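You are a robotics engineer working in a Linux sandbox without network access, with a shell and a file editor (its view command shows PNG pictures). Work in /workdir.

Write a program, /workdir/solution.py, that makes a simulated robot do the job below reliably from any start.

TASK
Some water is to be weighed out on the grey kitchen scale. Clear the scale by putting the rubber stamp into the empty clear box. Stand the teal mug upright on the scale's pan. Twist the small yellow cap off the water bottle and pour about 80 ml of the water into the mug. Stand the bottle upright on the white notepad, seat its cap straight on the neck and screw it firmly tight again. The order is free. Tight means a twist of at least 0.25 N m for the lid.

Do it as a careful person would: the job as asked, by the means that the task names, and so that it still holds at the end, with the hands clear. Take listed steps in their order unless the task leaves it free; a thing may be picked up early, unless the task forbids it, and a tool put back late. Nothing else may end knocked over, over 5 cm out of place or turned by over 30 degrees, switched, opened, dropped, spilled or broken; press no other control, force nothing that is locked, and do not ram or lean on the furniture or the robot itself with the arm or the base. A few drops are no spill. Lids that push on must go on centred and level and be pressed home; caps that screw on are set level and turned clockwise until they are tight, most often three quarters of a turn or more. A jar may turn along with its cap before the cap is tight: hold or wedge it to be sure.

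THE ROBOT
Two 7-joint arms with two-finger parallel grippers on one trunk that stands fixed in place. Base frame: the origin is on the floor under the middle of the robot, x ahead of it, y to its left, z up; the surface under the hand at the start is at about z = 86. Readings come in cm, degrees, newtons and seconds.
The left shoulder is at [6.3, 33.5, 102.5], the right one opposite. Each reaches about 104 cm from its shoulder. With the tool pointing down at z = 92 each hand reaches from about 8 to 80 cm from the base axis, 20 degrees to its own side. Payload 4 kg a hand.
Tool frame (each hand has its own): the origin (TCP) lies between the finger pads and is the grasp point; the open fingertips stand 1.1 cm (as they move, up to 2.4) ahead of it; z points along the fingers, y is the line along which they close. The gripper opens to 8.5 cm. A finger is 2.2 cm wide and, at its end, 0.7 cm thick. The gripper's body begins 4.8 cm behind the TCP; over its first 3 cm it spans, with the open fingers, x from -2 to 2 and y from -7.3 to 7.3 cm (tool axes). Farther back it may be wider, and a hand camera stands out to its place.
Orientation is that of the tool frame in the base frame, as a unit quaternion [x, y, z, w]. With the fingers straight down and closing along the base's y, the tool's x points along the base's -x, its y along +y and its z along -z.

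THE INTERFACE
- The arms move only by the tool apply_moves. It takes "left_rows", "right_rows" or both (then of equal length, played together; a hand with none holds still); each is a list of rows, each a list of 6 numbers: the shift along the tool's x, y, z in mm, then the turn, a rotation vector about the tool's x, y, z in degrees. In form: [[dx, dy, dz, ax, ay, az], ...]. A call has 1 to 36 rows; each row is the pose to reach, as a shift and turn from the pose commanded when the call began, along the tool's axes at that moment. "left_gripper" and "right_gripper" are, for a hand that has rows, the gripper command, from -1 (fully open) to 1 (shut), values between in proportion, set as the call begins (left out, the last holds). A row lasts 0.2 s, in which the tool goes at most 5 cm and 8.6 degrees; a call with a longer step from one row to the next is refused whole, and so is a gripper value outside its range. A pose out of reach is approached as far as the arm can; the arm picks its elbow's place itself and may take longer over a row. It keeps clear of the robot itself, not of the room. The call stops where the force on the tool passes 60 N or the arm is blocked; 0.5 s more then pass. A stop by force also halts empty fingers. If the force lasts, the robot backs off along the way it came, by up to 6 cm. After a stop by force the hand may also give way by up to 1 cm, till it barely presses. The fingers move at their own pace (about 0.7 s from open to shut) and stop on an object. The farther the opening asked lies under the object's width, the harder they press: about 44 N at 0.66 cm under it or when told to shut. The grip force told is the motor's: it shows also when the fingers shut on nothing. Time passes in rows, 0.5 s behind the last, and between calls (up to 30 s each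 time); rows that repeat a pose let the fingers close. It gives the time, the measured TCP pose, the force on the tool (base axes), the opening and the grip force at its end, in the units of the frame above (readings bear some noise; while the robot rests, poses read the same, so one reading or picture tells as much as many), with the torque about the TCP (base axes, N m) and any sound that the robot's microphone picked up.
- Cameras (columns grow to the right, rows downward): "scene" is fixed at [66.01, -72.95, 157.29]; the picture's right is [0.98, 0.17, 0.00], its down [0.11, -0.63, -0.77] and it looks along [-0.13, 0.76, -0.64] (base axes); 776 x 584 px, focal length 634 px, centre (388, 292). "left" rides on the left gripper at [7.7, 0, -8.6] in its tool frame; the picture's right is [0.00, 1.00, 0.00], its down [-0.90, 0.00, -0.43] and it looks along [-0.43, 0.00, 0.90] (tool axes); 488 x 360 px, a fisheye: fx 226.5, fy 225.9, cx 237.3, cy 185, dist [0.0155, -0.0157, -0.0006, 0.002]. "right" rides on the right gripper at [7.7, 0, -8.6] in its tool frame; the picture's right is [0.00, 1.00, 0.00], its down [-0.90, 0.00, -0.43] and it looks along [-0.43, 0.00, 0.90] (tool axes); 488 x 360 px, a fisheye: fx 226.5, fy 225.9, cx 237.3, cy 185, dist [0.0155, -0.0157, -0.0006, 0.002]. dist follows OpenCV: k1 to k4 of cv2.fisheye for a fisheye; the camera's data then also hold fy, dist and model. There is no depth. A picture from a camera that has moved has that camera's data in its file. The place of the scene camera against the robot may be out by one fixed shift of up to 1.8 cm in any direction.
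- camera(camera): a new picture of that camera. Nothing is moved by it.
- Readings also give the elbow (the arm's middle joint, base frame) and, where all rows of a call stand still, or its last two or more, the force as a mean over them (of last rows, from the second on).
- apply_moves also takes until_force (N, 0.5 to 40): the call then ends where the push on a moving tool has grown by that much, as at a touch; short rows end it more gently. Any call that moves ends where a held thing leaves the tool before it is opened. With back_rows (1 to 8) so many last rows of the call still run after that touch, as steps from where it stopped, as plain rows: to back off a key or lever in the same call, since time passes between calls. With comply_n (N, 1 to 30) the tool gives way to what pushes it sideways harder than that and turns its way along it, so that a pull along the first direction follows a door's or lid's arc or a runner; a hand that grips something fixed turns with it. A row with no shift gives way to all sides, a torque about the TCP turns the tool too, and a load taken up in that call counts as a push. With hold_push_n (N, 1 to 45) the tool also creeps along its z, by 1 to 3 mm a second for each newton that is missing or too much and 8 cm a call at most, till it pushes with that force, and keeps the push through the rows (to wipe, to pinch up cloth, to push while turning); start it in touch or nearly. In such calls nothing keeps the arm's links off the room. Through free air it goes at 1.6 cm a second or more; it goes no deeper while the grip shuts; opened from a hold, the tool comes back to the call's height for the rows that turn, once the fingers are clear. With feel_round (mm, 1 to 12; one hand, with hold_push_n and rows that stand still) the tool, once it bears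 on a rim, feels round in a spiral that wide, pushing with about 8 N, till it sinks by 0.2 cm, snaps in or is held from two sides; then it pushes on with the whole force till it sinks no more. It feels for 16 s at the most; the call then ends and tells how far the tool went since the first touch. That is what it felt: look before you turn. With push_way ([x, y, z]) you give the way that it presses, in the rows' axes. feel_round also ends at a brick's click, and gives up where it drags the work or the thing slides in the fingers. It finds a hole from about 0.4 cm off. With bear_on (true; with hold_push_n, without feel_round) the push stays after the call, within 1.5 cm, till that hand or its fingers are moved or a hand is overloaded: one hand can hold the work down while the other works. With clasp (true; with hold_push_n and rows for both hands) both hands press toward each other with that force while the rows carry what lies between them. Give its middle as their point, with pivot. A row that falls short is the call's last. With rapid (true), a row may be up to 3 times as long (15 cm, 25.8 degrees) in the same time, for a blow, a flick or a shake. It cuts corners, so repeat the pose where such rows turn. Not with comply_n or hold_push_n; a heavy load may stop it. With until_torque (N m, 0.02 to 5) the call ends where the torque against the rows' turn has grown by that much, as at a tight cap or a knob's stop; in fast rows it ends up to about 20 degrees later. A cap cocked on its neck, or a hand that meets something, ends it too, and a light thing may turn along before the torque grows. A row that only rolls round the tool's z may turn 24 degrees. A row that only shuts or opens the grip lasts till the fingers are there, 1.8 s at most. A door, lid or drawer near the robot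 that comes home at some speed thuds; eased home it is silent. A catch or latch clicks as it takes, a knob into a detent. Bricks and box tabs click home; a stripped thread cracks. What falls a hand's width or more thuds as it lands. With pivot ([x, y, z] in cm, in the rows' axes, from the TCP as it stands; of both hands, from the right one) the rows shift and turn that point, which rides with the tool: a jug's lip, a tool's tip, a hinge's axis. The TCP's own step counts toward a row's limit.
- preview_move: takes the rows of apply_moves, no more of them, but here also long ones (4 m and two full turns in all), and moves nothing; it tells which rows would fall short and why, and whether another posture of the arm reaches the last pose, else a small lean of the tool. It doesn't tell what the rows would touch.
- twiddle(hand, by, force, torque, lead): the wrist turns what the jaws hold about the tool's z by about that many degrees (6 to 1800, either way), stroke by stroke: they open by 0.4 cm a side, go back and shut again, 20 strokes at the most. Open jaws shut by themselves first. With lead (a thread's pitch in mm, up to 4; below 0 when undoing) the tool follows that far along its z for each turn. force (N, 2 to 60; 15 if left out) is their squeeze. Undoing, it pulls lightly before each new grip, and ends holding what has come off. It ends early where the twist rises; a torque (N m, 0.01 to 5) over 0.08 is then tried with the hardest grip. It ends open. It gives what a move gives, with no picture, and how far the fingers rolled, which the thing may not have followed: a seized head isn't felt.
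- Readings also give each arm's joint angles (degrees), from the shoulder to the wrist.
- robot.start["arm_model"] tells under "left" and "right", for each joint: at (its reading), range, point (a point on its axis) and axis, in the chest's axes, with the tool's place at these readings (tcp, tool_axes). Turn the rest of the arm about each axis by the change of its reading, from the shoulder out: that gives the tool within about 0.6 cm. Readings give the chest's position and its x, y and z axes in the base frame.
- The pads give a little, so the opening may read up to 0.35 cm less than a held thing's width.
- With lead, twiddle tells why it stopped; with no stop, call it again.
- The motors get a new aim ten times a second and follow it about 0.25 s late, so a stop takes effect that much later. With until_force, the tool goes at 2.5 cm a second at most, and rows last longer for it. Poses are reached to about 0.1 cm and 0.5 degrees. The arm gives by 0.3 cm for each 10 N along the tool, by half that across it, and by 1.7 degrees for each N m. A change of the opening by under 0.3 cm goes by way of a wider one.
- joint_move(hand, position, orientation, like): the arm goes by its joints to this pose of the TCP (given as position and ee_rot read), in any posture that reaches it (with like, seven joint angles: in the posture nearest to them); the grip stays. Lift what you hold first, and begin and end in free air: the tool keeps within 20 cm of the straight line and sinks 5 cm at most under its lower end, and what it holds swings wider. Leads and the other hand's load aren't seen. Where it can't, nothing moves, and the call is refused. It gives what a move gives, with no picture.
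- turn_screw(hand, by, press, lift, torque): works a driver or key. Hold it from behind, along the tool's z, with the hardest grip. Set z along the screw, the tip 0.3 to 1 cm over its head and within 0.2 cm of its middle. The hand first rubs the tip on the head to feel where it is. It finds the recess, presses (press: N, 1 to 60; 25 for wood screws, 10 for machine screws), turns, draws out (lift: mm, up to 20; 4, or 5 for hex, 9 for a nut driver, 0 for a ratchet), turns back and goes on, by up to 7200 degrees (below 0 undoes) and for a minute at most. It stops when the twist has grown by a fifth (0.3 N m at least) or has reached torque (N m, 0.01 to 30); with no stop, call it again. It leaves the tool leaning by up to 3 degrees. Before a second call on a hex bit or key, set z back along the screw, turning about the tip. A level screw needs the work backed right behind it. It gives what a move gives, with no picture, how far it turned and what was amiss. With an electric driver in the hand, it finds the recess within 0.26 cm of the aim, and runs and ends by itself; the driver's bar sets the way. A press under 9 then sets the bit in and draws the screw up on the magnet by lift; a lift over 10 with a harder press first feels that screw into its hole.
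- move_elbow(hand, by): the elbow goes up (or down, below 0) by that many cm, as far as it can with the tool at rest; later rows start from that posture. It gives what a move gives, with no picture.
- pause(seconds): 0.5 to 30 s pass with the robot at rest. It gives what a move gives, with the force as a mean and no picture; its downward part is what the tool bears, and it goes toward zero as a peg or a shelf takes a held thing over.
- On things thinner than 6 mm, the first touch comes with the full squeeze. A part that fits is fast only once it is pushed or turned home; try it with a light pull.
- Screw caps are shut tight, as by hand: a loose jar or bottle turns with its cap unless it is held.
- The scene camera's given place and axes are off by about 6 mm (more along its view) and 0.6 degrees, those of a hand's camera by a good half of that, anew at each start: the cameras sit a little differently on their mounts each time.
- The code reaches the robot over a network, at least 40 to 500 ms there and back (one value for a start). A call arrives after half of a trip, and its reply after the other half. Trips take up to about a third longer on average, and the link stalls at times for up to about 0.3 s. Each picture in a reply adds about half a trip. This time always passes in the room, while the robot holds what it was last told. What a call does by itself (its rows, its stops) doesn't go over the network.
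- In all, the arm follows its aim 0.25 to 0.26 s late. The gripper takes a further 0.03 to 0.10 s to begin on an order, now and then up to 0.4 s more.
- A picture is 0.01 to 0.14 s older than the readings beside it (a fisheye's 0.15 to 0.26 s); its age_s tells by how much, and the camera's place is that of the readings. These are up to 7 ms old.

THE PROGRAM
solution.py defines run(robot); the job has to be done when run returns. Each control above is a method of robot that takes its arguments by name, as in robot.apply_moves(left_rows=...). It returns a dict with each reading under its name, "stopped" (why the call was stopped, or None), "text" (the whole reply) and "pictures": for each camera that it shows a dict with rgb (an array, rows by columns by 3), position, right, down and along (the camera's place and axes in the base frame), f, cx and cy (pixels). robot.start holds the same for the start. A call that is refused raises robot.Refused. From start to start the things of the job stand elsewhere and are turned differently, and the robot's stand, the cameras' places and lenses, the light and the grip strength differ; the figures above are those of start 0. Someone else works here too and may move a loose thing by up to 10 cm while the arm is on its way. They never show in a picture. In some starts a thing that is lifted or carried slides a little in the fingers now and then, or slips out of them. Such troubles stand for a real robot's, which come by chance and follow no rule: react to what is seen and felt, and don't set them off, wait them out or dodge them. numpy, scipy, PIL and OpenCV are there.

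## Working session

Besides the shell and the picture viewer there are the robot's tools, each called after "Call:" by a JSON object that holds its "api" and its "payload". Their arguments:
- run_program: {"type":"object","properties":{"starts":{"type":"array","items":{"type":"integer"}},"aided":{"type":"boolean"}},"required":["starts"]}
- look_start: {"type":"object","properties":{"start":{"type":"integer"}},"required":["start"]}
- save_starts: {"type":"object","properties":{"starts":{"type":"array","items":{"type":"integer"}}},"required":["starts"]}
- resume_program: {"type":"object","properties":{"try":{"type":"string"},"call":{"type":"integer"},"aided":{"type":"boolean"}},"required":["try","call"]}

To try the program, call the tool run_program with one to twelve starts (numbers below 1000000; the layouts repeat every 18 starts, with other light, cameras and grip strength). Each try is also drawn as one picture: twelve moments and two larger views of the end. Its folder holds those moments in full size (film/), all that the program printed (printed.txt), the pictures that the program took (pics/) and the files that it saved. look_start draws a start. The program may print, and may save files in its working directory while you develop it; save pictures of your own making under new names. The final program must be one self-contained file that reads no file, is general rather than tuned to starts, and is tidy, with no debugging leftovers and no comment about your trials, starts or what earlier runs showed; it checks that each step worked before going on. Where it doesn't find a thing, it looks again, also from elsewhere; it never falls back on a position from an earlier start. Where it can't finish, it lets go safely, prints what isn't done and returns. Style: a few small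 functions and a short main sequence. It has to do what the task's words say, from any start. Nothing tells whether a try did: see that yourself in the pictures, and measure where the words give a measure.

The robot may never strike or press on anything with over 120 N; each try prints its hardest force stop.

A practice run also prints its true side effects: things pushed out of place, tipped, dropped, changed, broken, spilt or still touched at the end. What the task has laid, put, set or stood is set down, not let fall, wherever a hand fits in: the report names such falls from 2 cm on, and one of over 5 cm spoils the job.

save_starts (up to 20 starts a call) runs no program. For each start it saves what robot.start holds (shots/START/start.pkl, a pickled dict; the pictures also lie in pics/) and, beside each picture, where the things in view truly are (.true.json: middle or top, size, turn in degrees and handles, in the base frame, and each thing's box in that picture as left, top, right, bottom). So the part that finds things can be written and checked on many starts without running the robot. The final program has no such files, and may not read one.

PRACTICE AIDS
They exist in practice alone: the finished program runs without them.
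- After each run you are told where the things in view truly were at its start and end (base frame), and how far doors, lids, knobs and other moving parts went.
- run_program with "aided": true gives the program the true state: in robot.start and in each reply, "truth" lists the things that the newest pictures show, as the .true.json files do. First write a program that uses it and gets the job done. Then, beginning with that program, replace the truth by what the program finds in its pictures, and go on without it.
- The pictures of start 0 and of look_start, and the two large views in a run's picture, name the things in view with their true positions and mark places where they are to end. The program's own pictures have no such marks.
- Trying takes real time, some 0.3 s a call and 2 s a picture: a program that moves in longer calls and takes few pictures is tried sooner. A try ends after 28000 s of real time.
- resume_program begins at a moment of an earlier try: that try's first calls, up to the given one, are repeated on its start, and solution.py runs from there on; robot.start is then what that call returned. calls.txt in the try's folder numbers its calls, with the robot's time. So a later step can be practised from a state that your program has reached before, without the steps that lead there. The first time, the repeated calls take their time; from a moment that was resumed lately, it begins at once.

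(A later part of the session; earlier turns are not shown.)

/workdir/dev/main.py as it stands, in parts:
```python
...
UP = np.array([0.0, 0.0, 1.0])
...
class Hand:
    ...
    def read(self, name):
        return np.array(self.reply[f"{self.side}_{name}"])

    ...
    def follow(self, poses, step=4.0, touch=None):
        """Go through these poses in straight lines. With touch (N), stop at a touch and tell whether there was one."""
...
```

```bash
cd /workdir && ls && wc -l dev/main.py && cmp dev/main.py dev/main_036.py && sed -n 1,330p dev/main.py
```

```text
dev
pics
runs
shots
solution.py
start0
878 dev/main.py
"""Clear the scale, stand the mug on it, pour 80 ml, cap the bottle and stand it on the notepad.

Lengths are in cm and angles in degrees, in the base frame. A thing's place is the middle of its foot.
The left hand moves the stamp, the mug and the cap and reads the display; the right hand has the bottle.
"""
from collections import namedtuple
from types import SimpleNamespace

import cv2
import numpy as np
from scipy.optimize import least_squares
from scipy.spatial.transform import Rotation

WATER = 80  # g
TIGHT = 0.5  # N m
BOTTLE_WEIGHT = 3.2  # N, at its lightest
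TABLE = 86.0
SCALE_HEIGHT, MUG_HEIGHT, KNOB_HEIGHT, LIP_HEIGHT = 1.8, 9.5, 6.1, 21.3
CARRY_HOLD, TWIST_HOLD = 10.5, 12.0  # grip heights on the bottle
NECK_VIEW = 13.5  # height of the open jaws round the bottle from which the camera sees the whole cap
CAP_HOLD = 2.5  # TCP over the lower edge of the cap, which is held with the fingertips
UP = np.array([0.0, 0.0, 1.0])
OVERHEAD = [15, 19, 0, 46, 6, 94, -14]  # arm postures
SIDEWAYS = [-60, 60, -65, 100, -30, 60, 110]
# Places to look round from: x, y, yaw and lean for the left hand, mirrored for the right.
LOOKOUTS = [(52, 22, 0, 25), (34, 28, 0, 15), (60, 6, -20, 40), (66, -4, -30, 52), (36, 12, 10, 20)]


class Trouble(Exception):
    """A step did not work out."""


# ---------------------------------------------------------------- geometry

def heading(yaw):
    return np.array([np.cos(np.radians(yaw)), np.sin(np.radians(yaw)), 0.0])


def wrap(angle):
    return (angle + 180) % 360 - 180


def at(place, z):
    return np.array([place[0], place[1], z], float)


def apart(a, b):
    return np.hypot(a[0] - b[0], a[1] - b[1])


def ramp(x, low, high):
    return np.clip((x - low) / (high - low), 0, 1)


def tool(yaw, lean=0.0):
    """Fingers down with the camera toward yaw, then swung up toward yaw by lean."""
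    return Rotation.from_euler("ZYX", [yaw, -lean, 180], degrees=True)


def outside(shape, u, v):
    """Signed distance from a rounded oblong: (length, width, corner radius, shift along u)."""
    length, width, corner, shift = shape
    a, b = abs(u - shift) - length / 2 + corner, abs(v) - width / 2 + corner
    return np.hypot(np.maximum(a, 0), np.maximum(b, 0)) + np.minimum(np.maximum(a, b), 0) - corner


def on_scale(scale, ahead=1.8, left=0.0):
    """A point on top of the scale; the middle of the pan unless told otherwise."""
    return scale.place + ahead * heading(scale.yaw) + left * heading(scale.yaw + 90) + SCALE_HEIGHT * UP


def covers(thing, shape, place, margin=0.0):
    offset = place - thing.place
    return outside(shape, offset @ heading(thing.yaw), offset @ heading(thing.yaw + 90)) < -margin


def skirt(path, obstacle, radius):
    """Bend a path round an obstacle."""
    away = (path - obstacle) * [1, 1, 0]
    distance = np.linalg.norm(away, axis=1, keepdims=True) + 1e-6
    radius = min(radius, distance[0, 0], distance[-1, 0])
    return path + away / distance * np.maximum(radius - distance, 0)


# ---------------------------------------------------------------- seeing

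SCALE, NOTEPAD, BOX = (22, 17, 1.8, 0), (20, 14.8, 0, 0), (17.4, 13.2, 1.2, 0)
MUG, HANDLE, STAMP, DISC = (7.7, 7.7, 3.85, 0), (2.6, 1.2, 0, 6.2), (6.2, 3.2, 0.2, 0), (3, 3, 1.5, 0)
WOOD = np.float32([0.62, 0.49, 0.35])

# A band is (cue, height, shape, from, to): the cue is expected between these distances from the shape's edge.
Stencil = namedtuple("Stencil", "clear_score cell size yaws bands")
STENCILS = {
    "scale": Stencil(0.4, 0.35, 15, range(-30, 31, 3), [
        ("pale", 1.8, SCALE, -2, 0), ("wood", 1.8, SCALE, 0.3, 1.8), ("not white", 1.8, SCALE, -9, 0),
        ("bright", 1.8, SCALE, -0.7, 0), ("not bright", 1.8, SCALE, 0, 0.7)]),
    "notepad": Stencil(0.26, 0.4, 15, range(0, 180, 4), [
        ("white", 0.8, NOTEPAD, -9, 0), ("not white", 0.8, NOTEPAD, 0.2, 1.7),
        ("bright", 0.8, NOTEPAD, -0.7, 0), ("not bright", 0.8, NOTEPAD, 0, 0.7)]),
    "box": Stencil(0.15, 0.3, 12, range(0, 180, 3), [
        ("pale", 6.6, BOX, -9, 0), ("not white", 6.6, BOX, -9, -1),
        ("bright", 6.6, BOX, -0.7, 0), ("bright", 6.6, BOX, -0.6, -0.1), ("not bright", 6.6, BOX, 0.3, 1.1),
        ("not bright", 6.6, BOX, -1.9, -1.1), ("not bright", 6.6, BOX, -2.2, -1.4)]),
    "mug": Stencil(0.33, 0.15, 5, [0], [
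        ("by teal", 9.5, MUG, -4, 0), ("not teal", 9.5, MUG, -4, -0.4), ("not wood", 9.5, MUG, -1.5, -0.4),
        ("bright", 9.5, MUG, -0.3, -0.1), ("bright", 9.5, MUG, -0.25, -0.05), ("not bright", 9.5, MUG, 0.2, 0.45),
        ("dim", 0, MUG, -4, -1)]),
    "handle": Stencil(0.2, 0.15, 8, range(0, 360, 6), [("teal", 7.5, HANDLE, -1, 0)]),
    "stamp": Stencil(0.4, 0.2, 5, range(0, 180, 10), [
        ("russet", 2, STAMP, -2, 0), ("not russet", 2, STAMP, 0.2, 1.2), ("russet", 6.3, DISC, -2, 0),
        ("not russet", 6.3, DISC, 0.5, 2.5)]),
    "bottle": Stencil(0.3, 0.2, 4, [0], [("yellow", 20.9, DISC, -2, 0), ("not yellow", 20.9, DISC, 0.8, 1.8)]),
    "cap": Stencil(0.5, 0.2, 4, [0], [("yellow", 0.7, DISC, -2, 0), ("not yellow", 0.7, DISC, 0.8, 1.8)]),
    "bare table": Stencil(0.93, 0.3, 5, [0], [("not pale", 0, DISC, -2, 3), ("wood", 0, DISC, -2, 3)]),
}
Sighting = namedtuple("Sighting", "score place yaw")

# Outlines of the yellow parts as (radius, height) circles: the neck's ring, ring and cap, the cap alone.
RING = [(1.46, 20.0), (1.46, 20.4)]
CAPPED = [(1.48, 20.0), (1.53, 20.7), (1.48, 21.9)]
CAP = [(1.53, 0.2), (1.48, 1.4)]
WAYS = np.array([heading(yaw) for yaw in range(0, 360, 10)])

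GLYPHS = """
........ ........ ........ ........ ........ ........ ........ ........ ........ ........ ........
.+####+. ..+##+.. .+####+. .+####+. ....##+. .######. ..+###+. +######+ .+####+. .+####+. ........
.+#++##. .+###+.. .##++##. .##++##. ...+##+. .##...+. .+##+##. .++++##+ .##+.##. +##++##. ........
.##..+#. .+.+#+.. .++..+#. .+...+#+ ...###+. .#+..... .##..... ....+#+. .#+..+#. +#+..##. .+##++++
.#+..+#+ ...+#+.. .....##. ....+##. ..#++#+. .###++.. .#++++.. ....##+. .##.+##. +#+..+#+ +##++##+
+#+..+#+ ...+#+.. ....##+. ...###+. .+#..#+. .######. +######. ...+#+.. .+####+. +##++##+ +#+..+#+
+#+..+#+ ...+#+.. ..+##+.. ...++#+. .#+.+#+. .+...+#+ +##..+#+ ...##+.. .##+.##. .+#####+ +#+..+#+
+#+..+#+ ...+#+.. .+##+... .....+#+ +##+###+ .....+#+ +#+..+#+ ..+#+... +#+..+#+ ..++.+#+ +#+..+#+
.##..##. ...+#+.. .##+.... +#+..+#+ +++####+ +#+..+#+ +##..+#+ ..+#+... +#+..+#+ .++..##. +#+..##+
.+####+. .++###++ +######+ .######. ....+#+. +######. .+#####. ..##+... +##++##. .#####+. +######+
..+##+.. .+####++ .++####+ .++##+.. .....++. .++##+.. ..+##++. ..+#+... .++###.. .+###+.. .++++##+
........ ........ ........ ........ ........ ........ ........ ........ ........ ........ .++..+#+
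........ ........ ........ ........ ........ ........ ........ ........ ........ ........ .##++##.
........ ........ ........ ........ ........ ........ ........ ........ ........ ........ .++##++.
........ ........ ........ ........ ........ ........ ........ ........ ........ ........ ........
"""


def project(picture, points):
    """Pixels of base-frame points in a hand's fisheye picture."""
    offset = points - picture["position"]
    x, y, z = (offset @ picture[axis] for axis in ("right", "down", "along"))
    radial = np.hypot(x, y) + 1e-9
    angle = np.arctan2(radial, z)
    gain = angle * np.polyval([*picture["dist"][::-1], 1], angle ** 2) / radial
    return np.stack([picture["cx"] + picture["f"] * gain * x, picture["cy"] + picture["fy"] * gain * y], -1)


def sample(picture, image, points):
    return cv2.remap(np.float32(image), np.float32(project(picture, points)), None, cv2.INTER_LINEAR)


def balanced(picture):
    """The picture with its light and colour cast evened out, by making the table's wood the usual colour."""
    rgb = cv2.GaussianBlur(np.float32(picture["rgb"]) / 255, (0, 0), 0.6)
    hue, sat, val = cv2.split(cv2.cvtColor(rgb, cv2.COLOR_RGB2HSV))
    table = (abs(hue - 29) < 14) & (abs(sat - 0.47) < 0.2) & (val > 0.25)
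    return rgb * WOOD / np.median(rgb[table], axis=0) if table.any() else rgb


def cues(picture):
    """Maps from 0 to 1 of what each pixel looks like."""
    rgb = balanced(picture)
    hue, sat, val = cv2.split(cv2.cvtColor(rgb, cv2.COLOR_RGB2HSV))
    r, g, b = cv2.split(np.log(rgb + 0.02))
    blue = np.maximum(b, -1.4)
    teal = ramp(abs(hue - 180), 25, 18) * ramp(sat, 0.2, 0.32) * ramp(val, 0.06, 0.12)
    reach = int(4000 / max(picture["position"][2] - TABLE - 5, 15))
    maps = {
        "pale": ramp(r - b, 0.38, 0.16) * ramp(g, -1.5, -1.2) * ramp(sat, 0.5, 0.35),
        "wood": ramp(r - b, 0.11, 0.27) * ramp(val, 0.1, 0.2),
        "russet": ramp(abs(r - 1.3 * g + 0.3 * b - 0.21), 0.065, 0.04) * ramp(val, 0.2, 0.3),
        "dim": ramp(r, -0.7, -1.0),
        "white": ramp(np.minimum(r, b), -0.37, -0.17),
        "bright": 0.5 + 0.5 * np.tanh((blue - cv2.GaussianBlur(blue, (0, 0), 4)) / 0.06),
        "yellow": ramp(abs(hue - 43), 8, 6) * ramp(sat, 0.54, 0.62) * ramp(val, 0.15, 0.25),
        "teal": teal,
        "by teal": cv2.dilate(cv2.erode(teal, np.ones((3, 3))), np.ones((reach, reach))),
    }
    return {**maps, **{"not " + name: 1 - image for name, image in maps.items()}}


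def match(picture, name, near, span=(13, 13)):
    """The best fit of a thing's stencil to the picture, as seen from above; a score of 1 or more is a clear one."""
    stencil, maps = STENCILS[name], cues(picture)
    cell = stencil.cell

    def grid(reach):
        return np.meshgrid(*[cell * np.arange(-(r // cell), r // cell + 1) for r in reach], indexing="ij")

    x, y = grid(np.add(span, stencil.size))
    u, v = grid([stencil.size] * 2)
    views = [sample(picture, maps[cue], near + np.dstack([x, y, 0 * x + z])) for cue, z, *_ in stencil.bands]
    fits = []
    for yaw in stencil.yaws:
        c, s, _ = heading(yaw)
        score = 1.0
        for view, (_, _, shape, low, high) in zip(views, stencil.bands):
            edge = outside(shape, c * u + s * v, c * v - s * u)
            band = np.float32(ramp(edge - low, -cell / 2, cell / 2) * ramp(high - edge, -cell / 2, cell / 2))
            score = score * cv2.matchTemplate(view, band / band.sum(), cv2.TM_CCORR)
        peak = np.unravel_index(score.argmax(), score.shape) - np.array(score.shape) // 2
        fits.append(Sighting(score.max() / stencil.clear_score, near + cell * at(peak, 0), yaw))
    return max(fits, key=lambda fit: fit.score)


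def sight(picture, name, near, span=(13, 13), least=1.0):
    """Like match, but None unless the fit scores at least this much."""
    fit = match(picture, name, near, span)
    return fit if fit.score >= least else None


def yellow_outline(picture, middle):
    """How far the yellow part near this point reaches in the picture along each of WAYS."""
    r, g, b = cv2.split(255 * balanced(picture))
    radius = 3.6 * picture["f"] / np.linalg.norm(middle - picture["position"])
    gold = np.clip(np.minimum(r, g) - 1.1 * b - 0.6 * abs(r - g), 0, 255)
    gold = np.float32(cv2.medianBlur(np.uint8(gold), 2 * int(radius / 20) + 1))
    pixels = np.dstack(np.indices(gold.shape)[::-1])
    window = np.linalg.norm(pixels - project(picture, middle), axis=2) < radius
    ground, peak = np.percentile(gold[window], [60, 99.5]) if window.any() else (0, 0)
    if peak - ground < 25:
        raise Trouble("nothing yellow is where the cap or the neck should be")
    mask = window & (gold > 0.75 * ground + 0.25 * peak)
    _, labels = cv2.connectedComponents(cv2.dilate(np.uint8(mask), np.ones((int(radius / 7) + 1, 3))))
    blob = mask & (labels == np.bincount(labels[mask], gold[mask] ** 2).argmax())
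    return (pixels[blob] @ WAYS[:, :2].T).max(0) + 0.3


def fit_outline(picture, outline, circles, place, height_known=False):
    """The place of an upright round part, from the lower half of its outline; the upper may be shaded or hidden."""
    body = np.vstack([radius * WAYS + height * UP for radius, height in circles])
    stiffness = [0.1, 0.1, 1000 if height_known else 0.1]

    def misfit(shift):
        reach = (project(picture, place + shift + body) @ WAYS[:, :2].T).max(0)
        return np.r_[(reach - outline)[WAYS[:, 1] > -0.1], stiffness * shift]

    fit = least_squares(misfit, np.zeros(3), loss="soft_l1")
    if np.sqrt(np.mean(fit.fun ** 2)) > 0.12 * outline.mean():
        raise Trouble("the cap or the neck does not look upright and whole")
    return place + fit.x


def see_neck(hand, place):
    """The bottle from the side: its place, and the height of its yellow parts over their width."""
    picture = hand.look()
    outline = yellow_outline(picture, place + 20.8 * UP)
    stack = (outline[9] + outline[27]) / (outline[0] + outline[18])
    capped = stack > 0.5
    place = fit_outline(picture, outline, CAPPED if capped else RING, place)
    return SimpleNamespace(place=place, stack=stack, capped=capped)


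def read_display(picture, scale):
    """The three digits before the display's 'g', or None."""
    rows, columns = np.mgrid[-60:60, -100:100][..., None] * 0.0467
    face = on_scale(scale, -8.6 - rows, 0.5 - columns)
    ink = -sample(picture, picture["rgb"].mean(2), face)
    art = [[[".+#".index(c) for c in word] for word in line.split()] for line in GLYPHS.strip().splitlines()]
    glyphs = [cv2.GaussianBlur(cv2.resize(g, None, fx=3, fy=3), (0, 0), 1) for g in np.float32(art).swapaxes(0, 1)]
    *digits, unit = [cv2.matchTemplate(ink, glyph, cv2.TM_CCOEFF_NORMED) for glyph in glyphs]
    digits = [cv2.dilate(digit, np.ones((5, 5))) for digit in digits]
    slots = np.array([np.roll(digits, shift, axis=2) for shift in (85, 61, 37)])
    score = np.minimum(unit, slots.max(1).min(0))
    row, column = np.unravel_index((score + unit).argmax(), score.shape)
    return int(slots[:, :, row, column].argmax(1) @ [100, 10, 1]) if score[row, column] > 0.75 else None


# ---------------------------------------------------------------- moving

class Hand:
    """One arm with its gripper, its camera and its latest readings."""

    def __init__(self, robot, side):
        self.robot, self.side, self.reply = robot, side, robot.start
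        self.sign = 1 if side == "left" else -1
        self.shoulder = np.array([6.0, 33.0 * self.sign, 102.5])

    def read(self, name):
        return np.array(self.reply[f"{self.side}_{name}"])

    @property
    def place(self):
        return self.read("position")

    @property
    def turn(self):
        return Rotation.from_quat(self.read("ee_rot"))

    def look(self):
        return self.robot.camera(camera=self.side)["pictures"][self.side]

    def holds(self, narrowest=0.3, widest=7.0):
        return self.read("grip_force") > 5 and narrowest < self.read("finger_gap") < widest

    def facing(self, place):
        x, y, _ = place - self.shoulder
        return np.degrees(np.arctan2(y, x))

    def stretch(self, place, turn):
        """Distance from the shoulder to the wrist at this pose."""
        return np.linalg.norm(place - 31 * turn.apply(UP) - self.shoulder)

    def lean_to_reach(self, place, yaw):
        return next((lean for lean in range(0, 75, 3) if self.stretch(place, tool(yaw, lean)) < 71), 75)

    def call(self, control, **arguments):
        """Use a control; gives the reason why it stopped early, or ''."""
        try:
            self.reply = getattr(self.robot, control)(**arguments)
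        except self.robot.Refused as refusal:
            raise Trouble(f"{control} was refused: {refusal}") from None
        return self.reply["stopped"] or ""

    def play(self, rows, **options):
        return self.call("apply_moves", **{f"{self.side}_rows": np.array(rows, float).tolist()}, **options)

    def grip(self, gap):
        self.play([[0] * 6], **{f"{self.side}_gripper": 1 - 2 * min(float(gap), 8.5) / 8.5})

    def roll(self, angle):
        self.play([[0, 0, 0, 0, 0, a] for a in np.linspace(0, angle, int(abs(angle) / 20) + 2)[1:]])

    def follow(self, poses, step=4.0, touch=None):
        """Go through these poses in straight lines. With touch (N), stop at a touch and tell whether there was one."""
```

```bash
cd /workdir && sed -n 330,620p dev/main.py
```

```text
        """Go through these poses in straight lines. With touch (N), stop at a touch and tell whether there was one."""
        path = []
        for (start, first), (end, last) in zip([(self.place, self.turn)] + poses, poses):
            swing = (first.inv() * last).as_rotvec()
            count = int(max(np.linalg.norm(end - start) / step, np.degrees(np.linalg.norm(swing)) / 7)) + 1
            path += [(start + k * (end - start), first * Rotation.from_rotvec(k * swing))
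                     for k in np.arange(1, count + 1) / count]
        for begin in range(0, len(path), 36):
            back = self.turn.inv()
            rows = [[*10 * back.apply(place - self.place), *(back * turn).as_rotvec(degrees=True)]
                    for place, turn in path[begin:begin + 36]]
            stopped = self.play(rows, **({"until_force": touch} if touch else {}))
            if touch and "force" in stopped:
                return True
            if stopped:
                raise Trouble(stopped)
        if np.linalg.norm(self.place - poses[-1][0]) > 2:
            raise Trouble(f"the {self.side} hand fell short")
        return False

    def move(self, place, turn=None, **options):
        return self.follow([(place, self.turn if turn is None else turn)], **options)

    def reach_in(self, place):
        """The last few cm to a thing, by feel."""
        if self.move(place, step=0.4, touch=4):
            raise Trouble(f"the {self.side} fingers met something")

    def lower(self):
        """Go down until the held thing, or else a fingertip, stands on something."""
        self.move(at(self.place, TABLE + 1), step=0.3, touch=4)

    def loosen(self):
        self.grip(self.read("finger_gap") + 2.5)

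    def let_go(self):
        self.loosen()
        self.withdraw()

    def withdraw(self):
        """Back off and rise over everything on the table."""
        if self.place[2] > TABLE + 28:
            return
        self.play([[0, 0, -20 * k, 0, 0, 0] for k in range(1, 5)])
        yaw, pitch, _ = self.turn.as_euler("ZYX", degrees=True)
        above = at(self.place, TABLE + 31)
        self.move(above, tool(yaw, max(-pitch, self.lean_to_reach(above, yaw))))

    def swing(self, place, turn, posture=OVERHEAD):
        """Go by the joints to a pose high over the table."""
        self.withdraw()
        stopped = self.call("joint_move", hand=self.side, position=[float(x) for x in place],
                            orientation=turn.as_quat().tolist(), like=posture)
        if stopped:
            raise Trouble(stopped)

    def stand_by(self):
        """Wait at the side, with the camera on the middle of the table."""
        self.swing([50, 36 * self.sign, 128], tool(-30 * self.sign, 35))


# ---------------------------------------------------------------- finding and carrying

def survey(hand, *names):
    """Find things anywhere on the table: each by one clear sighting, or by faint ones that agree from two lookouts."""
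    found, sightings = {}, {name: [] for name in names}
    for x, y, yaw, lean in LOOKOUTS:
        hand.swing([x, y * hand.sign, TABLE + 42], tool(yaw * hand.sign, lean))
        picture = hand.look()
        for name in [name for name in names if name not in found]:
            seen = sight(picture, name, at((62, 0), TABLE), (44, 58), least=0.6)
            if seen and (seen.score >= 1 or any(apart(seen.place, old.place) < 2.5 for old in sightings[name])):
                found[name] = seen
            elif seen:
                sightings[name].append(seen)
        if len(found) == len(names):
            return [found[name] for name in names]
    raise Trouble("not found: " + ", ".join(name for name in names if name not in found))


def confirm(hand, name, place, slack=3.0):
    """Look again at a thing, which should still be about where it was."""
    seen = sight(hand.look(), name, place, least=0.4)
    if not seen or apart(seen.place, place) > slack:
        raise Trouble(f"the {name} is not where it should be")
    return seen


def track(watcher, name, target, go_over):
    """Bring a load over its target, and follow the target if the other hand sees that it was moved."""
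    for _ in range(3):
        go_over(target)
        seen = sight(watcher.look(), name, target.place, least=0.7)
        if not seen or apart(seen.place, target.place) < 2.5:
            return target
        target = seen
    raise Trouble(f"the {name} keeps moving")


def carry(hand, path, turn, weight=0.0):
    """Carry a load along a path in short legs, feeling after each that it still hangs in the fingers."""
    first = hand.turn
    swing = (first.inv() * turn).as_rotvec() / len(path)
    poses = [(place, first * Rotation.from_rotvec(k * swing)) for k, place in enumerate(path, 1)]
    leg = 2 if weight else 6
    for begin in range(1, len(poses), leg):
        hand.follow(poses[begin:begin + leg], step=2.5)
        if not hand.holds() or weight and hand.read("force")[2] > -weight / 2:
            raise Trouble(f"the load slipped in the {hand.side} hand")


def line(start, end):
    return np.linspace(start, end, int(np.linalg.norm(end - start) / 1.6) + 2)


def lift(hand, by, weight=0.0):
    carry(hand, line(hand.place, hand.place + by * UP), hand.turn, weight)


def shut_on(hand, name, narrowest, widest):
    hand.grip(0)
    if not hand.holds(narrowest, widest):
        raise Trouble(f"the fingers did not get the {name}")


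# ---------------------------------------------------------------- stamp and mug

def pinch_stamp(hand, place, turn):
    """Take the stamp by its knob, or by its waist if it has fallen over."""
    hand.grip(7.5)
    for height, back in (8, 6), (0, 7), (0, 4):
        hand.move(place + (KNOB_HEIGHT + height) * UP - back * turn.apply(UP), turn)
        stamp = confirm(hand, "stamp", place, back)
        place = stamp.place
    hand.move(place + KNOB_HEIGHT * UP, step=0.4, touch=4)
    hand.grip(0)
    if not hand.holds(2.2, 3.5):
        pinch_fallen_stamp(hand, stamp)


def pinch_fallen_stamp(hand, stamp):
    facing = hand.facing(stamp.place)
    hand.grip(7.5)
    hand.move(hand.place + 4 * UP)
    for _ in range(2):
        yaw = facing + np.clip(wrap(2 * (stamp.yaw - facing)) / 2, -60, 60)
        hand.move(stamp.place + 10 * UP, tool(yaw, max(25, hand.lean_to_reach(stamp.place + 15 * UP, yaw))))
        stamp = confirm(hand, "stamp", stamp.place, 5)
    hand.move(stamp.place + 9 * UP - 1.5 * hand.turn.apply(UP))
    hand.lower()
    hand.move(hand.place + 0.3 * UP)
    shut_on(hand, "stamp", 1, 6.6)


def stamp_into_box(job):
    left = job.left
    job.right.stand_by()
    scale, job.box, stamp = survey(left, "scale", "box", "stamp")
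    if covers(job.box, BOX, stamp.place, 1):
        return
    place = stamp.place + covers(scale, SCALE, stamp.place, -1) * SCALE_HEIGHT * UP
    lean = left.lean_to_reach(job.box.place + 17 * UP, left.facing(job.box.place))
    pinch_stamp(left, place, tool(left.facing(place), lean))
    lift(left, TABLE + 9 + KNOB_HEIGHT - left.place[2])
    job.box = track(job.right, "box", job.box, lambda goal: carry(
        left, line(left.place, at(goal.place, left.place[2])), tool(left.facing(goal.place), lean)))
    left.lower()
    left.loosen()
    left.move(left.place + 10 * UP - 4 * heading(left.facing(left.place)))
    confirm(left, "stamp", job.box.place, 5)


def pinch_mug(hand, mug, pan):
    """Take the mug by its rim; gives the tool's pose for the pan that leaves the handle clear of the bottle."""
    yaw = hand.facing(mug.place)
    above = mug.place + 24 * UP - 5 * heading(yaw)
    hand.grip(3.8)
    hand.move(above, tool(yaw, max(15, hand.lean_to_reach(above, yaw))))
    mug = confirm(hand, "mug", mug.place)
    handle = match(hand.look(), "handle", mug.place, (0, 0)).yaw
    from_bottle = wrap(handle + hand.facing(pan) - yaw + 155)
    extra = np.copysign(max(0, 70 - abs(from_bottle)), from_bottle)
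    yaw, pan_yaw = yaw - extra / 2, hand.facing(pan) + extra / 2
    side = np.copysign(90, wrap(yaw - handle))
    rim, pan_rim = (3.7 * heading(y + side) + (MUG_HEIGHT - 0.8) * UP for y in (yaw, pan_yaw))
    lean = max(hand.lean_to_reach(mug.place + rim + 7 * UP, yaw), hand.lean_to_reach(pan + pan_rim + 7 * UP, pan_yaw))
    for height, back, slack in (6, 2.5, 1.5), (3.8, 0, 0.9):
        hand.move(mug.place + rim + height * UP - back * heading(yaw), tool(yaw, lean))
        mug = confirm(hand, "mug", mug.place, slack)
    hand.reach_in(mug.place + rim)
    shut_on(hand, "mug", 0.3, 1.3)
    return pan_rim, tool(pan_yaw, lean)


def mug_onto_scale(job):
    """A mug that sags onto the scale's edge is taken on to the pan for as long as it is pinched."""
    left = job.left
    scale = survey(left, "scale")[0]
    mug = sight(left.look(), "mug", on_scale(scale), (8, 8), least=0.8) or survey(left, "mug")[0]
    if apart(mug.place, on_scale(scale)) > 2.5:
        rim, turn = pinch_mug(left, mug, on_scale(scale))
        lift(left, SCALE_HEIGHT + 1.8)
        scale = track(job.right, "scale", scale, lambda goal: carry(
            left, line(left.place, at(on_scale(goal) + rim, left.place[2])), turn))
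        left.lower()
        left.let_go()
    left.move(on_scale(scale) + [-8, 8, 28], tool(-25, 25))
    job.scale = confirm(left, "scale", scale.place)
    job.mug = confirm(left, "mug", on_scale(job.scale), 3.2)


# ---------------------------------------------------------------- bottle

def side_grip(hand, place):
    """A nearly level tool, turned so that the arm is neither cramped nor stretched at the bottle."""
    turns = [tool(yaw, 82) for yaw in np.linspace(hand.facing(place), 90, 40)]
    return min(turns, key=lambda turn: abs(hand.stretch(place + TWIST_HOLD * UP, turn) - 55))


def approach_bottle(job):
    """Find the bottle and bring the open jaws round it."""
    right = job.right
    right.grip(8.5)
    bottle, job.notepad = survey(right, "bottle", "notepad")
    turn = side_grip(right, bottle.place)
    ahead = turn.apply(UP) * [1, 1, 0]
    right.swing(bottle.place + 32 * UP - 14 * ahead, turn, SIDEWAYS)
    place = confirm(right, "bottle", bottle.place).place
    for back in 14, 9, 5.5:
        right.move(place + NECK_VIEW * UP - back * ahead, turn, step=3)
        expected, place = place, at(see_neck(right, place).place, TABLE)
        if apart(place, expected) > back / 3:
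            raise Trouble("the bottle is not where it should be")
    right.reach_in(place + NECK_VIEW * UP)


def hold_bottle(job, height):
    """Let the bottle stand by itself and take a fresh, square grip on it; gives the view of its neck."""
    right = job.right
    if right.holds(4.5):
        right.lower()
    right.grip(8.5)
    right.move(at(right.place, TABLE + NECK_VIEW))
    neck = see_neck(right, at(right.place, TABLE))
    right.move(at(neck.place, TABLE + height))
    shut_on(right, "bottle", 5.3, 6.8)
    return neck


def pick_bottle_up(job):
    """A bottle that has slid down but is still held by its body is lifted as it is: it may be standing on an edge."""
    right = job.right
    if not right.holds(4.5):
        approach_bottle(job)
    if not right.holds(5.5) or right.place[2] > TABLE + CARRY_HOLD + 3.5:
        hold_bottle(job, CARRY_HOLD)
    lift(right, 2.5, BOTTLE_WEIGHT)


def carry_bottle(job, goal, turn):
    path = line(job.right.place, at(goal, job.right.place[2]))
    carry(job.right, skirt(skirt(path, job.box.place, 16), job.mug.place, 20), turn, BOTTLE_WEIGHT)


def bare_spot(picture, wish):
    """The first free piece of table at or to the left of this point."""
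    for shift in range(0, 13, 3):
        if sight(picture, "bare table", wish + [0, shift, 0], (0, 0)):
            return wish + [0, shift, 0]
    raise Trouble("there is no free room in front of the scale")


def fetch_bottle(job):
    """Bring the bottle in front of the scale, where both hands reach it."""
    front = at(on_scale(job.scale) - [21, 0, 0], TABLE)
    job.left.swing(front + [-6, 10, 36], tool(0, 22))
    picture = job.left.look()
    job.bottle_spot = bare_spot(picture, front)
    job.cap_spot = bare_spot(picture, job.bottle_spot + [0, 21, 0])
    job.left.stand_by()
    pick_bottle_up(job)
    carry_bottle(job, job.bottle_spot, tool(100, 82))


def bottle_onto_notepad(job):
    right = job.right
    job.left.swing([55, 12, 128], tool(-60, 35))
    pick_bottle_up(job)
    track(job.left, "notepad", job.notepad, lambda goal: carry_bottle(job, goal.place, side_grip(right, goal.place)))
    right.lower()
    right.let_go()
```

```bash
cd /workdir && sed -n 620,1000p dev/main.py
```

```text
    right.let_go()
    job.left.stand_by()
    bottle, job.notepad = survey(right, "bottle", "notepad")
    if not covers(job.notepad, NOTEPAD, bottle.place, 3.5):
        raise Trouble("the bottle is not wholly on the notepad")


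# ---------------------------------------------------------------- cap

def centre_over(hand, place, circles):
    """Hover over a yellow part and place it from two opposite sides, which cancels the camera's own error."""
    top = circles[-1][1]
    hand.move(place + (top + 5.5) * UP, tool(hand.facing(place)))
    fits = []
    for angle in 90, -180:
        hand.roll(angle)
        picture = hand.look()
        outline = yellow_outline(picture, place + (top - 0.7) * UP)
        fits.append(fit_outline(picture, outline, circles, place, height_known=True))
    if apart(*fits) > 2.2:
        raise Trouble("the cap was moved")
    return np.mean(fits, axis=0)


def unwind(hand):
    hand.roll(-hand.read("joint angles")[6])


def lay_cap_down(job):
    left = job.left
    lift(left, 3)
    unwind(left)
    turn = tool(left.facing(job.cap_spot))
    left.follow([(left.place + [0, 12, 0], turn), (job.cap_spot + 12 * UP, turn), (job.cap_spot + 4 * UP, turn)], step=3)
    left.lower()
    left.let_go()


def twist_cap_off(job, place):
    left = job.left
    left.swing(place + 32 * UP, tool(left.facing(place)))
    left.grip(5.5)
    job.bottle_spot = centre_over(left, place, CAPPED)
    left.move(job.bottle_spot + (LIP_HEIGHT + 3) * UP)
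    left.reach_in(job.bottle_spot + (LIP_HEIGHT + 1.3) * UP)
    if "come off" not in left.call("twiddle", hand="left", by=-900, force=20, torque=1.5, lead=-3):
        raise Trouble("the cap did not come off")


def uncap(job):
    """Take the cap off, and note how the two cameras disagree about the neck's place."""
    neck = hold_bottle(job, TWIST_HOLD)
    if neck.capped:
        job.tight_stack = job.tight_stack or neck.stack
        twist_cap_off(job, at(neck.place, TABLE))
        lay_cap_down(job)
    neck = see_neck(job.right, job.bottle_spot)
    if neck.capped or not job.tight_stack:
        raise Trouble("the cap was not seen to come off")
    job.neck_error = neck.place - job.bottle_spot


def upturned(picture, place):
    """Whether the cap shows its dark inside."""
    return sample(picture, balanced(picture)[..., 1], (place + 1.4 * UP + 0.6 * WAYS)[None]).mean() < 0.45


def retrieve_cap(job):
    """Bring a stray cap back to its spot. An upturned one gets two quarter turns and stands on its edge between them."""
    left = job.left
    place = survey(left, "cap")[0].place
    if place[1] < job.right.place[1] + 4:
        raise Trouble("the cap lies where the bottle is in the way")
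    slant, tipped = tool(-75, 55), tool(-75, -35)

    def tips_over(spot, height, turn):
        return spot + height * UP - 1.9 * turn.apply(UP), turn

    left.follow([tips_over(place + [0, 10, 0], 30, slant), tips_over(place + [0, 3, 0], 6, slant)])
    place = confirm(left, "cap", place).place
    for turn in [tipped, tipped] if upturned(left.look(), place) else [slant]:
        left.follow([tips_over(place, 3.5, slant)])
        left.lower()
        left.move(left.place + 0.4 * UP)
        shut_on(left, "cap", 2.8, 3.5)
        left.follow([tips_over(place, 5, slant), tips_over(job.cap_spot, 5, slant), tips_over(job.cap_spot, 3.5, turn)])
        left.lower()
        left.grip(4.5)
        place = job.cap_spot
    left.follow([tips_over(place, 8, left.turn), tips_over(place, 30, slant)])


def pick_cap_up(job):
    left = job.left
    left.withdraw()
    left.grip(5.5)
    left.follow([(job.cap_spot + [-4, 0, height], tool(0)) for height in (31, 12)])
    picture = left.look()
    cap = sight(picture, "cap", job.cap_spot, (6, 6))
    if not cap or upturned(picture, cap.place):
        retrieve_cap(job)
        raise Trouble("the cap had to be laid ready again")
    place = centre_over(left, cap.place, CAP)
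    unwind(left)
    left.move(place + 4 * UP, tool(left.facing(place)))
    left.reach_in(place + CAP_HOLD * UP)
    shut_on(left, "cap", 2.8, 3.5)


def seat_cap(hand, place):
    """Set the held cap level on the neck; tells whether it sank onto the thread."""
    turn = tool(hand.facing(place))
    lip = place + (LIP_HEIGHT + CAP_HOLD) * UP
    hand.follow([(at(hand.place, lip[2] + 2.5), hand.turn), (lip + 2.5 * UP, turn)], step=3)
    hand.move(lip + 0.4 * UP, turn, step=1)
    if not hand.holds(2.8, 3.5):
        raise Trouble("the cap slipped")
    for search in {}, {"feel_round": 5}:
        hand.play([[0] * 6] * 8, hold_push_n=8, **search)
        if hand.place[2] < lip[2] - 0.35:
            return True
    return False


def recap(job):
    left = job.left
    if hold_bottle(job, TWIST_HOLD).capped:
        uncap(job)
    pick_cap_up(job)
    place = at(see_neck(job.right, at(job.right.place, TABLE)).place - job.neck_error, TABLE)
    if not seat_cap(left, place):
        lay_cap_down(job)
        raise Trouble("the cap did not sink onto the neck")
    stopped = left.call("twiddle", hand="left", by=900, force=30, torque=TIGHT, lead=3)
    turned = left.reply["fingers rolled"]
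    print(f"cap turned by {turned:.0f} degrees: {stopped}")
    left.grip(5.5)
    left.withdraw()
    unwind(left)
    neck = hold_bottle(job, CARRY_HOLD)
    if "torque asked for" not in stopped or turned < 170 or not neck.capped or neck.stack > job.tight_stack + 0.035:
        raise Trouble("the cap is not screwed home")


# ---------------------------------------------------------------- water

DISPLAY_VIEWS = [((-8, 14, 10), -55, 35), ((-3, 18, 12), -80, 40), ((4, 16, 8), -100, 45)]


def face_display(job, view):
    offset, yaw, lean = view
    job.left.move(on_scale(job.scale, -8.6, 1) + offset, tool(yaw, lean))


def weigh(job):
    """Read the display, from other sides if need be."""
    for view in [None] + DISPLAY_VIEWS:
        if view:
            face_display(job, view)
        grams = read_display(job.left.look(), job.scale)
        if grams is not None:
            return grams
    raise Trouble("the display cannot be read")


def pouring_pose(mug, lip, upright, tilt):
    """The hand's pose that tips the lip (given in the tool's axes) over the mug and keeps the foot off the scale."""
    turn = Rotation.from_rotvec(tilt * heading(100), degrees=True) * upright
    c, s, _ = heading(tilt)
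    short = max(1.3, 22 - LIP_HEIGHT * s)
    height = max(MUG_HEIGHT + 3.6, 2.2 + LIP_HEIGHT * c + 3.2 * s)
    return mug.place - short * heading(10) + height * UP - turn.apply(lip), turn


def meter_out(job, pose):
    """Tip on in steps that shrink as the display nears the goal."""
    poured, gain = weigh(job) - job.tare, 0
    while poured < WATER - 1:
        job.tilt += np.clip((WATER - poured - 2 * gain) / 50, 0.15 * (gain < 2), 1.2)
        if job.tilt > 100 or poured < -20:
            raise Trouble("no water arrives on the scale")
        job.right.follow([pose(job.tilt)] * 4)
        if not job.right.holds(5.3):
            raise Trouble("the bottle slipped")
        gain = weigh(job) - job.tare - poured
        poured += gain


def pour(job):
    right = job.right
    mug_onto_scale(job)
    job.left.move(job.left.place + [-8, 10, 0])
    face_display(job, DISPLAY_VIEWS[0])
    job.tare = job.tare or weigh(job)
    hold_bottle(job, CARRY_HOLD)
    upright = right.turn
    lip = upright.inv().apply((LIP_HEIGHT - CARRY_HOLD) * UP)
    lift(right, 2.5, BOTTLE_WEIGHT)
    home = right.place

    def pose(tilt):
        return pouring_pose(job.mug, lip, upright, tilt)

    try:
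        right.follow([pose(tilt) for tilt in np.linspace(0, job.tilt, 24)], step=1.5)
        meter_out(job, pose)
    finally:
        tilt = np.degrees((right.turn * upright.inv()).magnitude())
        right.follow([pose(tilt) for tilt in np.linspace(tilt, 0, 21)[1:]] + [(home, upright)], step=1.5)
        job.tilt -= 2
    poured = weigh(job) - job.tare
    print(f"poured {poured} g")
    if poured < WATER - 6:
        raise Trouble("there is too little water in the mug")


# ---------------------------------------------------------------- the job

STEPS = [
    ("put the stamp into the box", stamp_into_box),
    ("stand the mug on the scale", mug_onto_scale),
    ("fetch the bottle", fetch_bottle),
    ("twist the cap off", uncap),
    ("pour the water", pour),
    ("screw the cap on", recap),
    ("stand the bottle on the notepad", bottle_onto_notepad),
]


def free(hand):
    """Set down what the hand holds and get clear of it."""
    try:
        if hand.holds():
            hand.lower()
        hand.let_go()
    except Trouble as trouble:
        print(f"while freeing the {hand.side} hand: {trouble}")


def attempt(job, name, step):
    """Each step begins with a look at how things stand, so it can simply be tried again."""
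    for _ in range(6):
        try:
            step(job)
            return True
        except Trouble as trouble:
            print(f"{name}: {trouble}")
            free(job.left)
    return False


def run(robot):
    job = SimpleNamespace(left=Hand(robot, "left"), right=Hand(robot, "right"), tare=None, tight_stack=None, tilt=66.0)
    for done, (name, step) in enumerate(STEPS):
        if not attempt(job, name, step):
            free(job.right)
            print("Not done:", "; ".join(name for name, _ in STEPS[done:]))
            return
    print("Done.")
```

```bash
cd /workdir && (python3 -m pyflakes dev/main.py 2>&1 | head); awk '{ if (length($0) > 120) print FILENAME": "FNR": "length($0) }' dev/main.py; python3 - <<'E'
import ast,collections
src=open('/workdir/dev/main.py').read()
t=ast.parse(src)
defs=set()
for n in ast.walk(t):
    if isinstance(n,(ast.FunctionDef,ast.ClassDef)): defs.add(n.name)
for n in t.body:
    if isinstance(n,ast.Assign):
        for m in ast.walk(n):
            if isinstance(m,ast.Name) and isinstance(m.ctx,ast.Store): defs.add(m.id)
uses=collections.Counter()
for n in ast.walk(t):
    if isinstance(n,ast.Name) and isinstance(n.ctx,ast.Load): uses[n.id]+=1
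    if isinstance(n,ast.Attribute): uses[n.attr]+=1
print([d for d in defs if not uses[d]])
for f in ast.walk(t):
    if isinstance(f,ast.FunctionDef):
        st={m.id for m in ast.walk(f) if isinstance(m,ast.Name) and isinstance(m.ctx,ast.Store)}|{a.arg for a in f.args.args}
        ld={m.id for m in ast.walk(f) if isinstance(m,ast.Name) and isinstance(m.ctx,ast.Load)}
        if st-ld-{'_'}: print(f.name, st-ld)
E
cp dev/main.py solution.py; tail -5 solution.py
```

```text
python3.13: No module named pyflakes
dev/main.py: 653: 121
dev/main.py: 688: 121
['run', '__init__']
        if not attempt(job, name, step):
            free(job.right)
            print("Not done:", "; ".join(name for name, _ in STEPS[done:]))
            return
    print("Done.")
```

```bash
cd /workdir && python3 - <<'E'
p='dev/main.py'
s=open(p).read()
old='''    left.follow([(left.place + [0, 12, 0], turn), (job.cap_spot + 12 * UP, turn), (job.cap_spot + 4 * UP, turn)], step=3)
'''
new='''    path = [left.place + [0, 12, 0], job.cap_spot + 12 * UP, job.cap_spot + 4 * UP]
    left.follow([(place, turn) for place in path], step=3)
'''
assert old in s
s=s.replace(old,new)
old='''    """Bring a stray cap back to its spot. An upturned one gets two quarter turns and stands on its edge between them."""'''
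new='''    """Bring a stray cap back to its spot. An upturned one gets two quarter turns, standing on its edge in between."""'''
assert old in s
s=s.replace(old,new)
open(p,'w').write(s)
E
awk '{ if (length($0) > 120) print FILENAME": "FNR": "length($0) }' dev/main.py; python3 -c "import ast;ast.parse(open('dev/main.py').read())"; cp dev/main.py solution.py; wc -l solution.py
```

```text
879 solution.py
```

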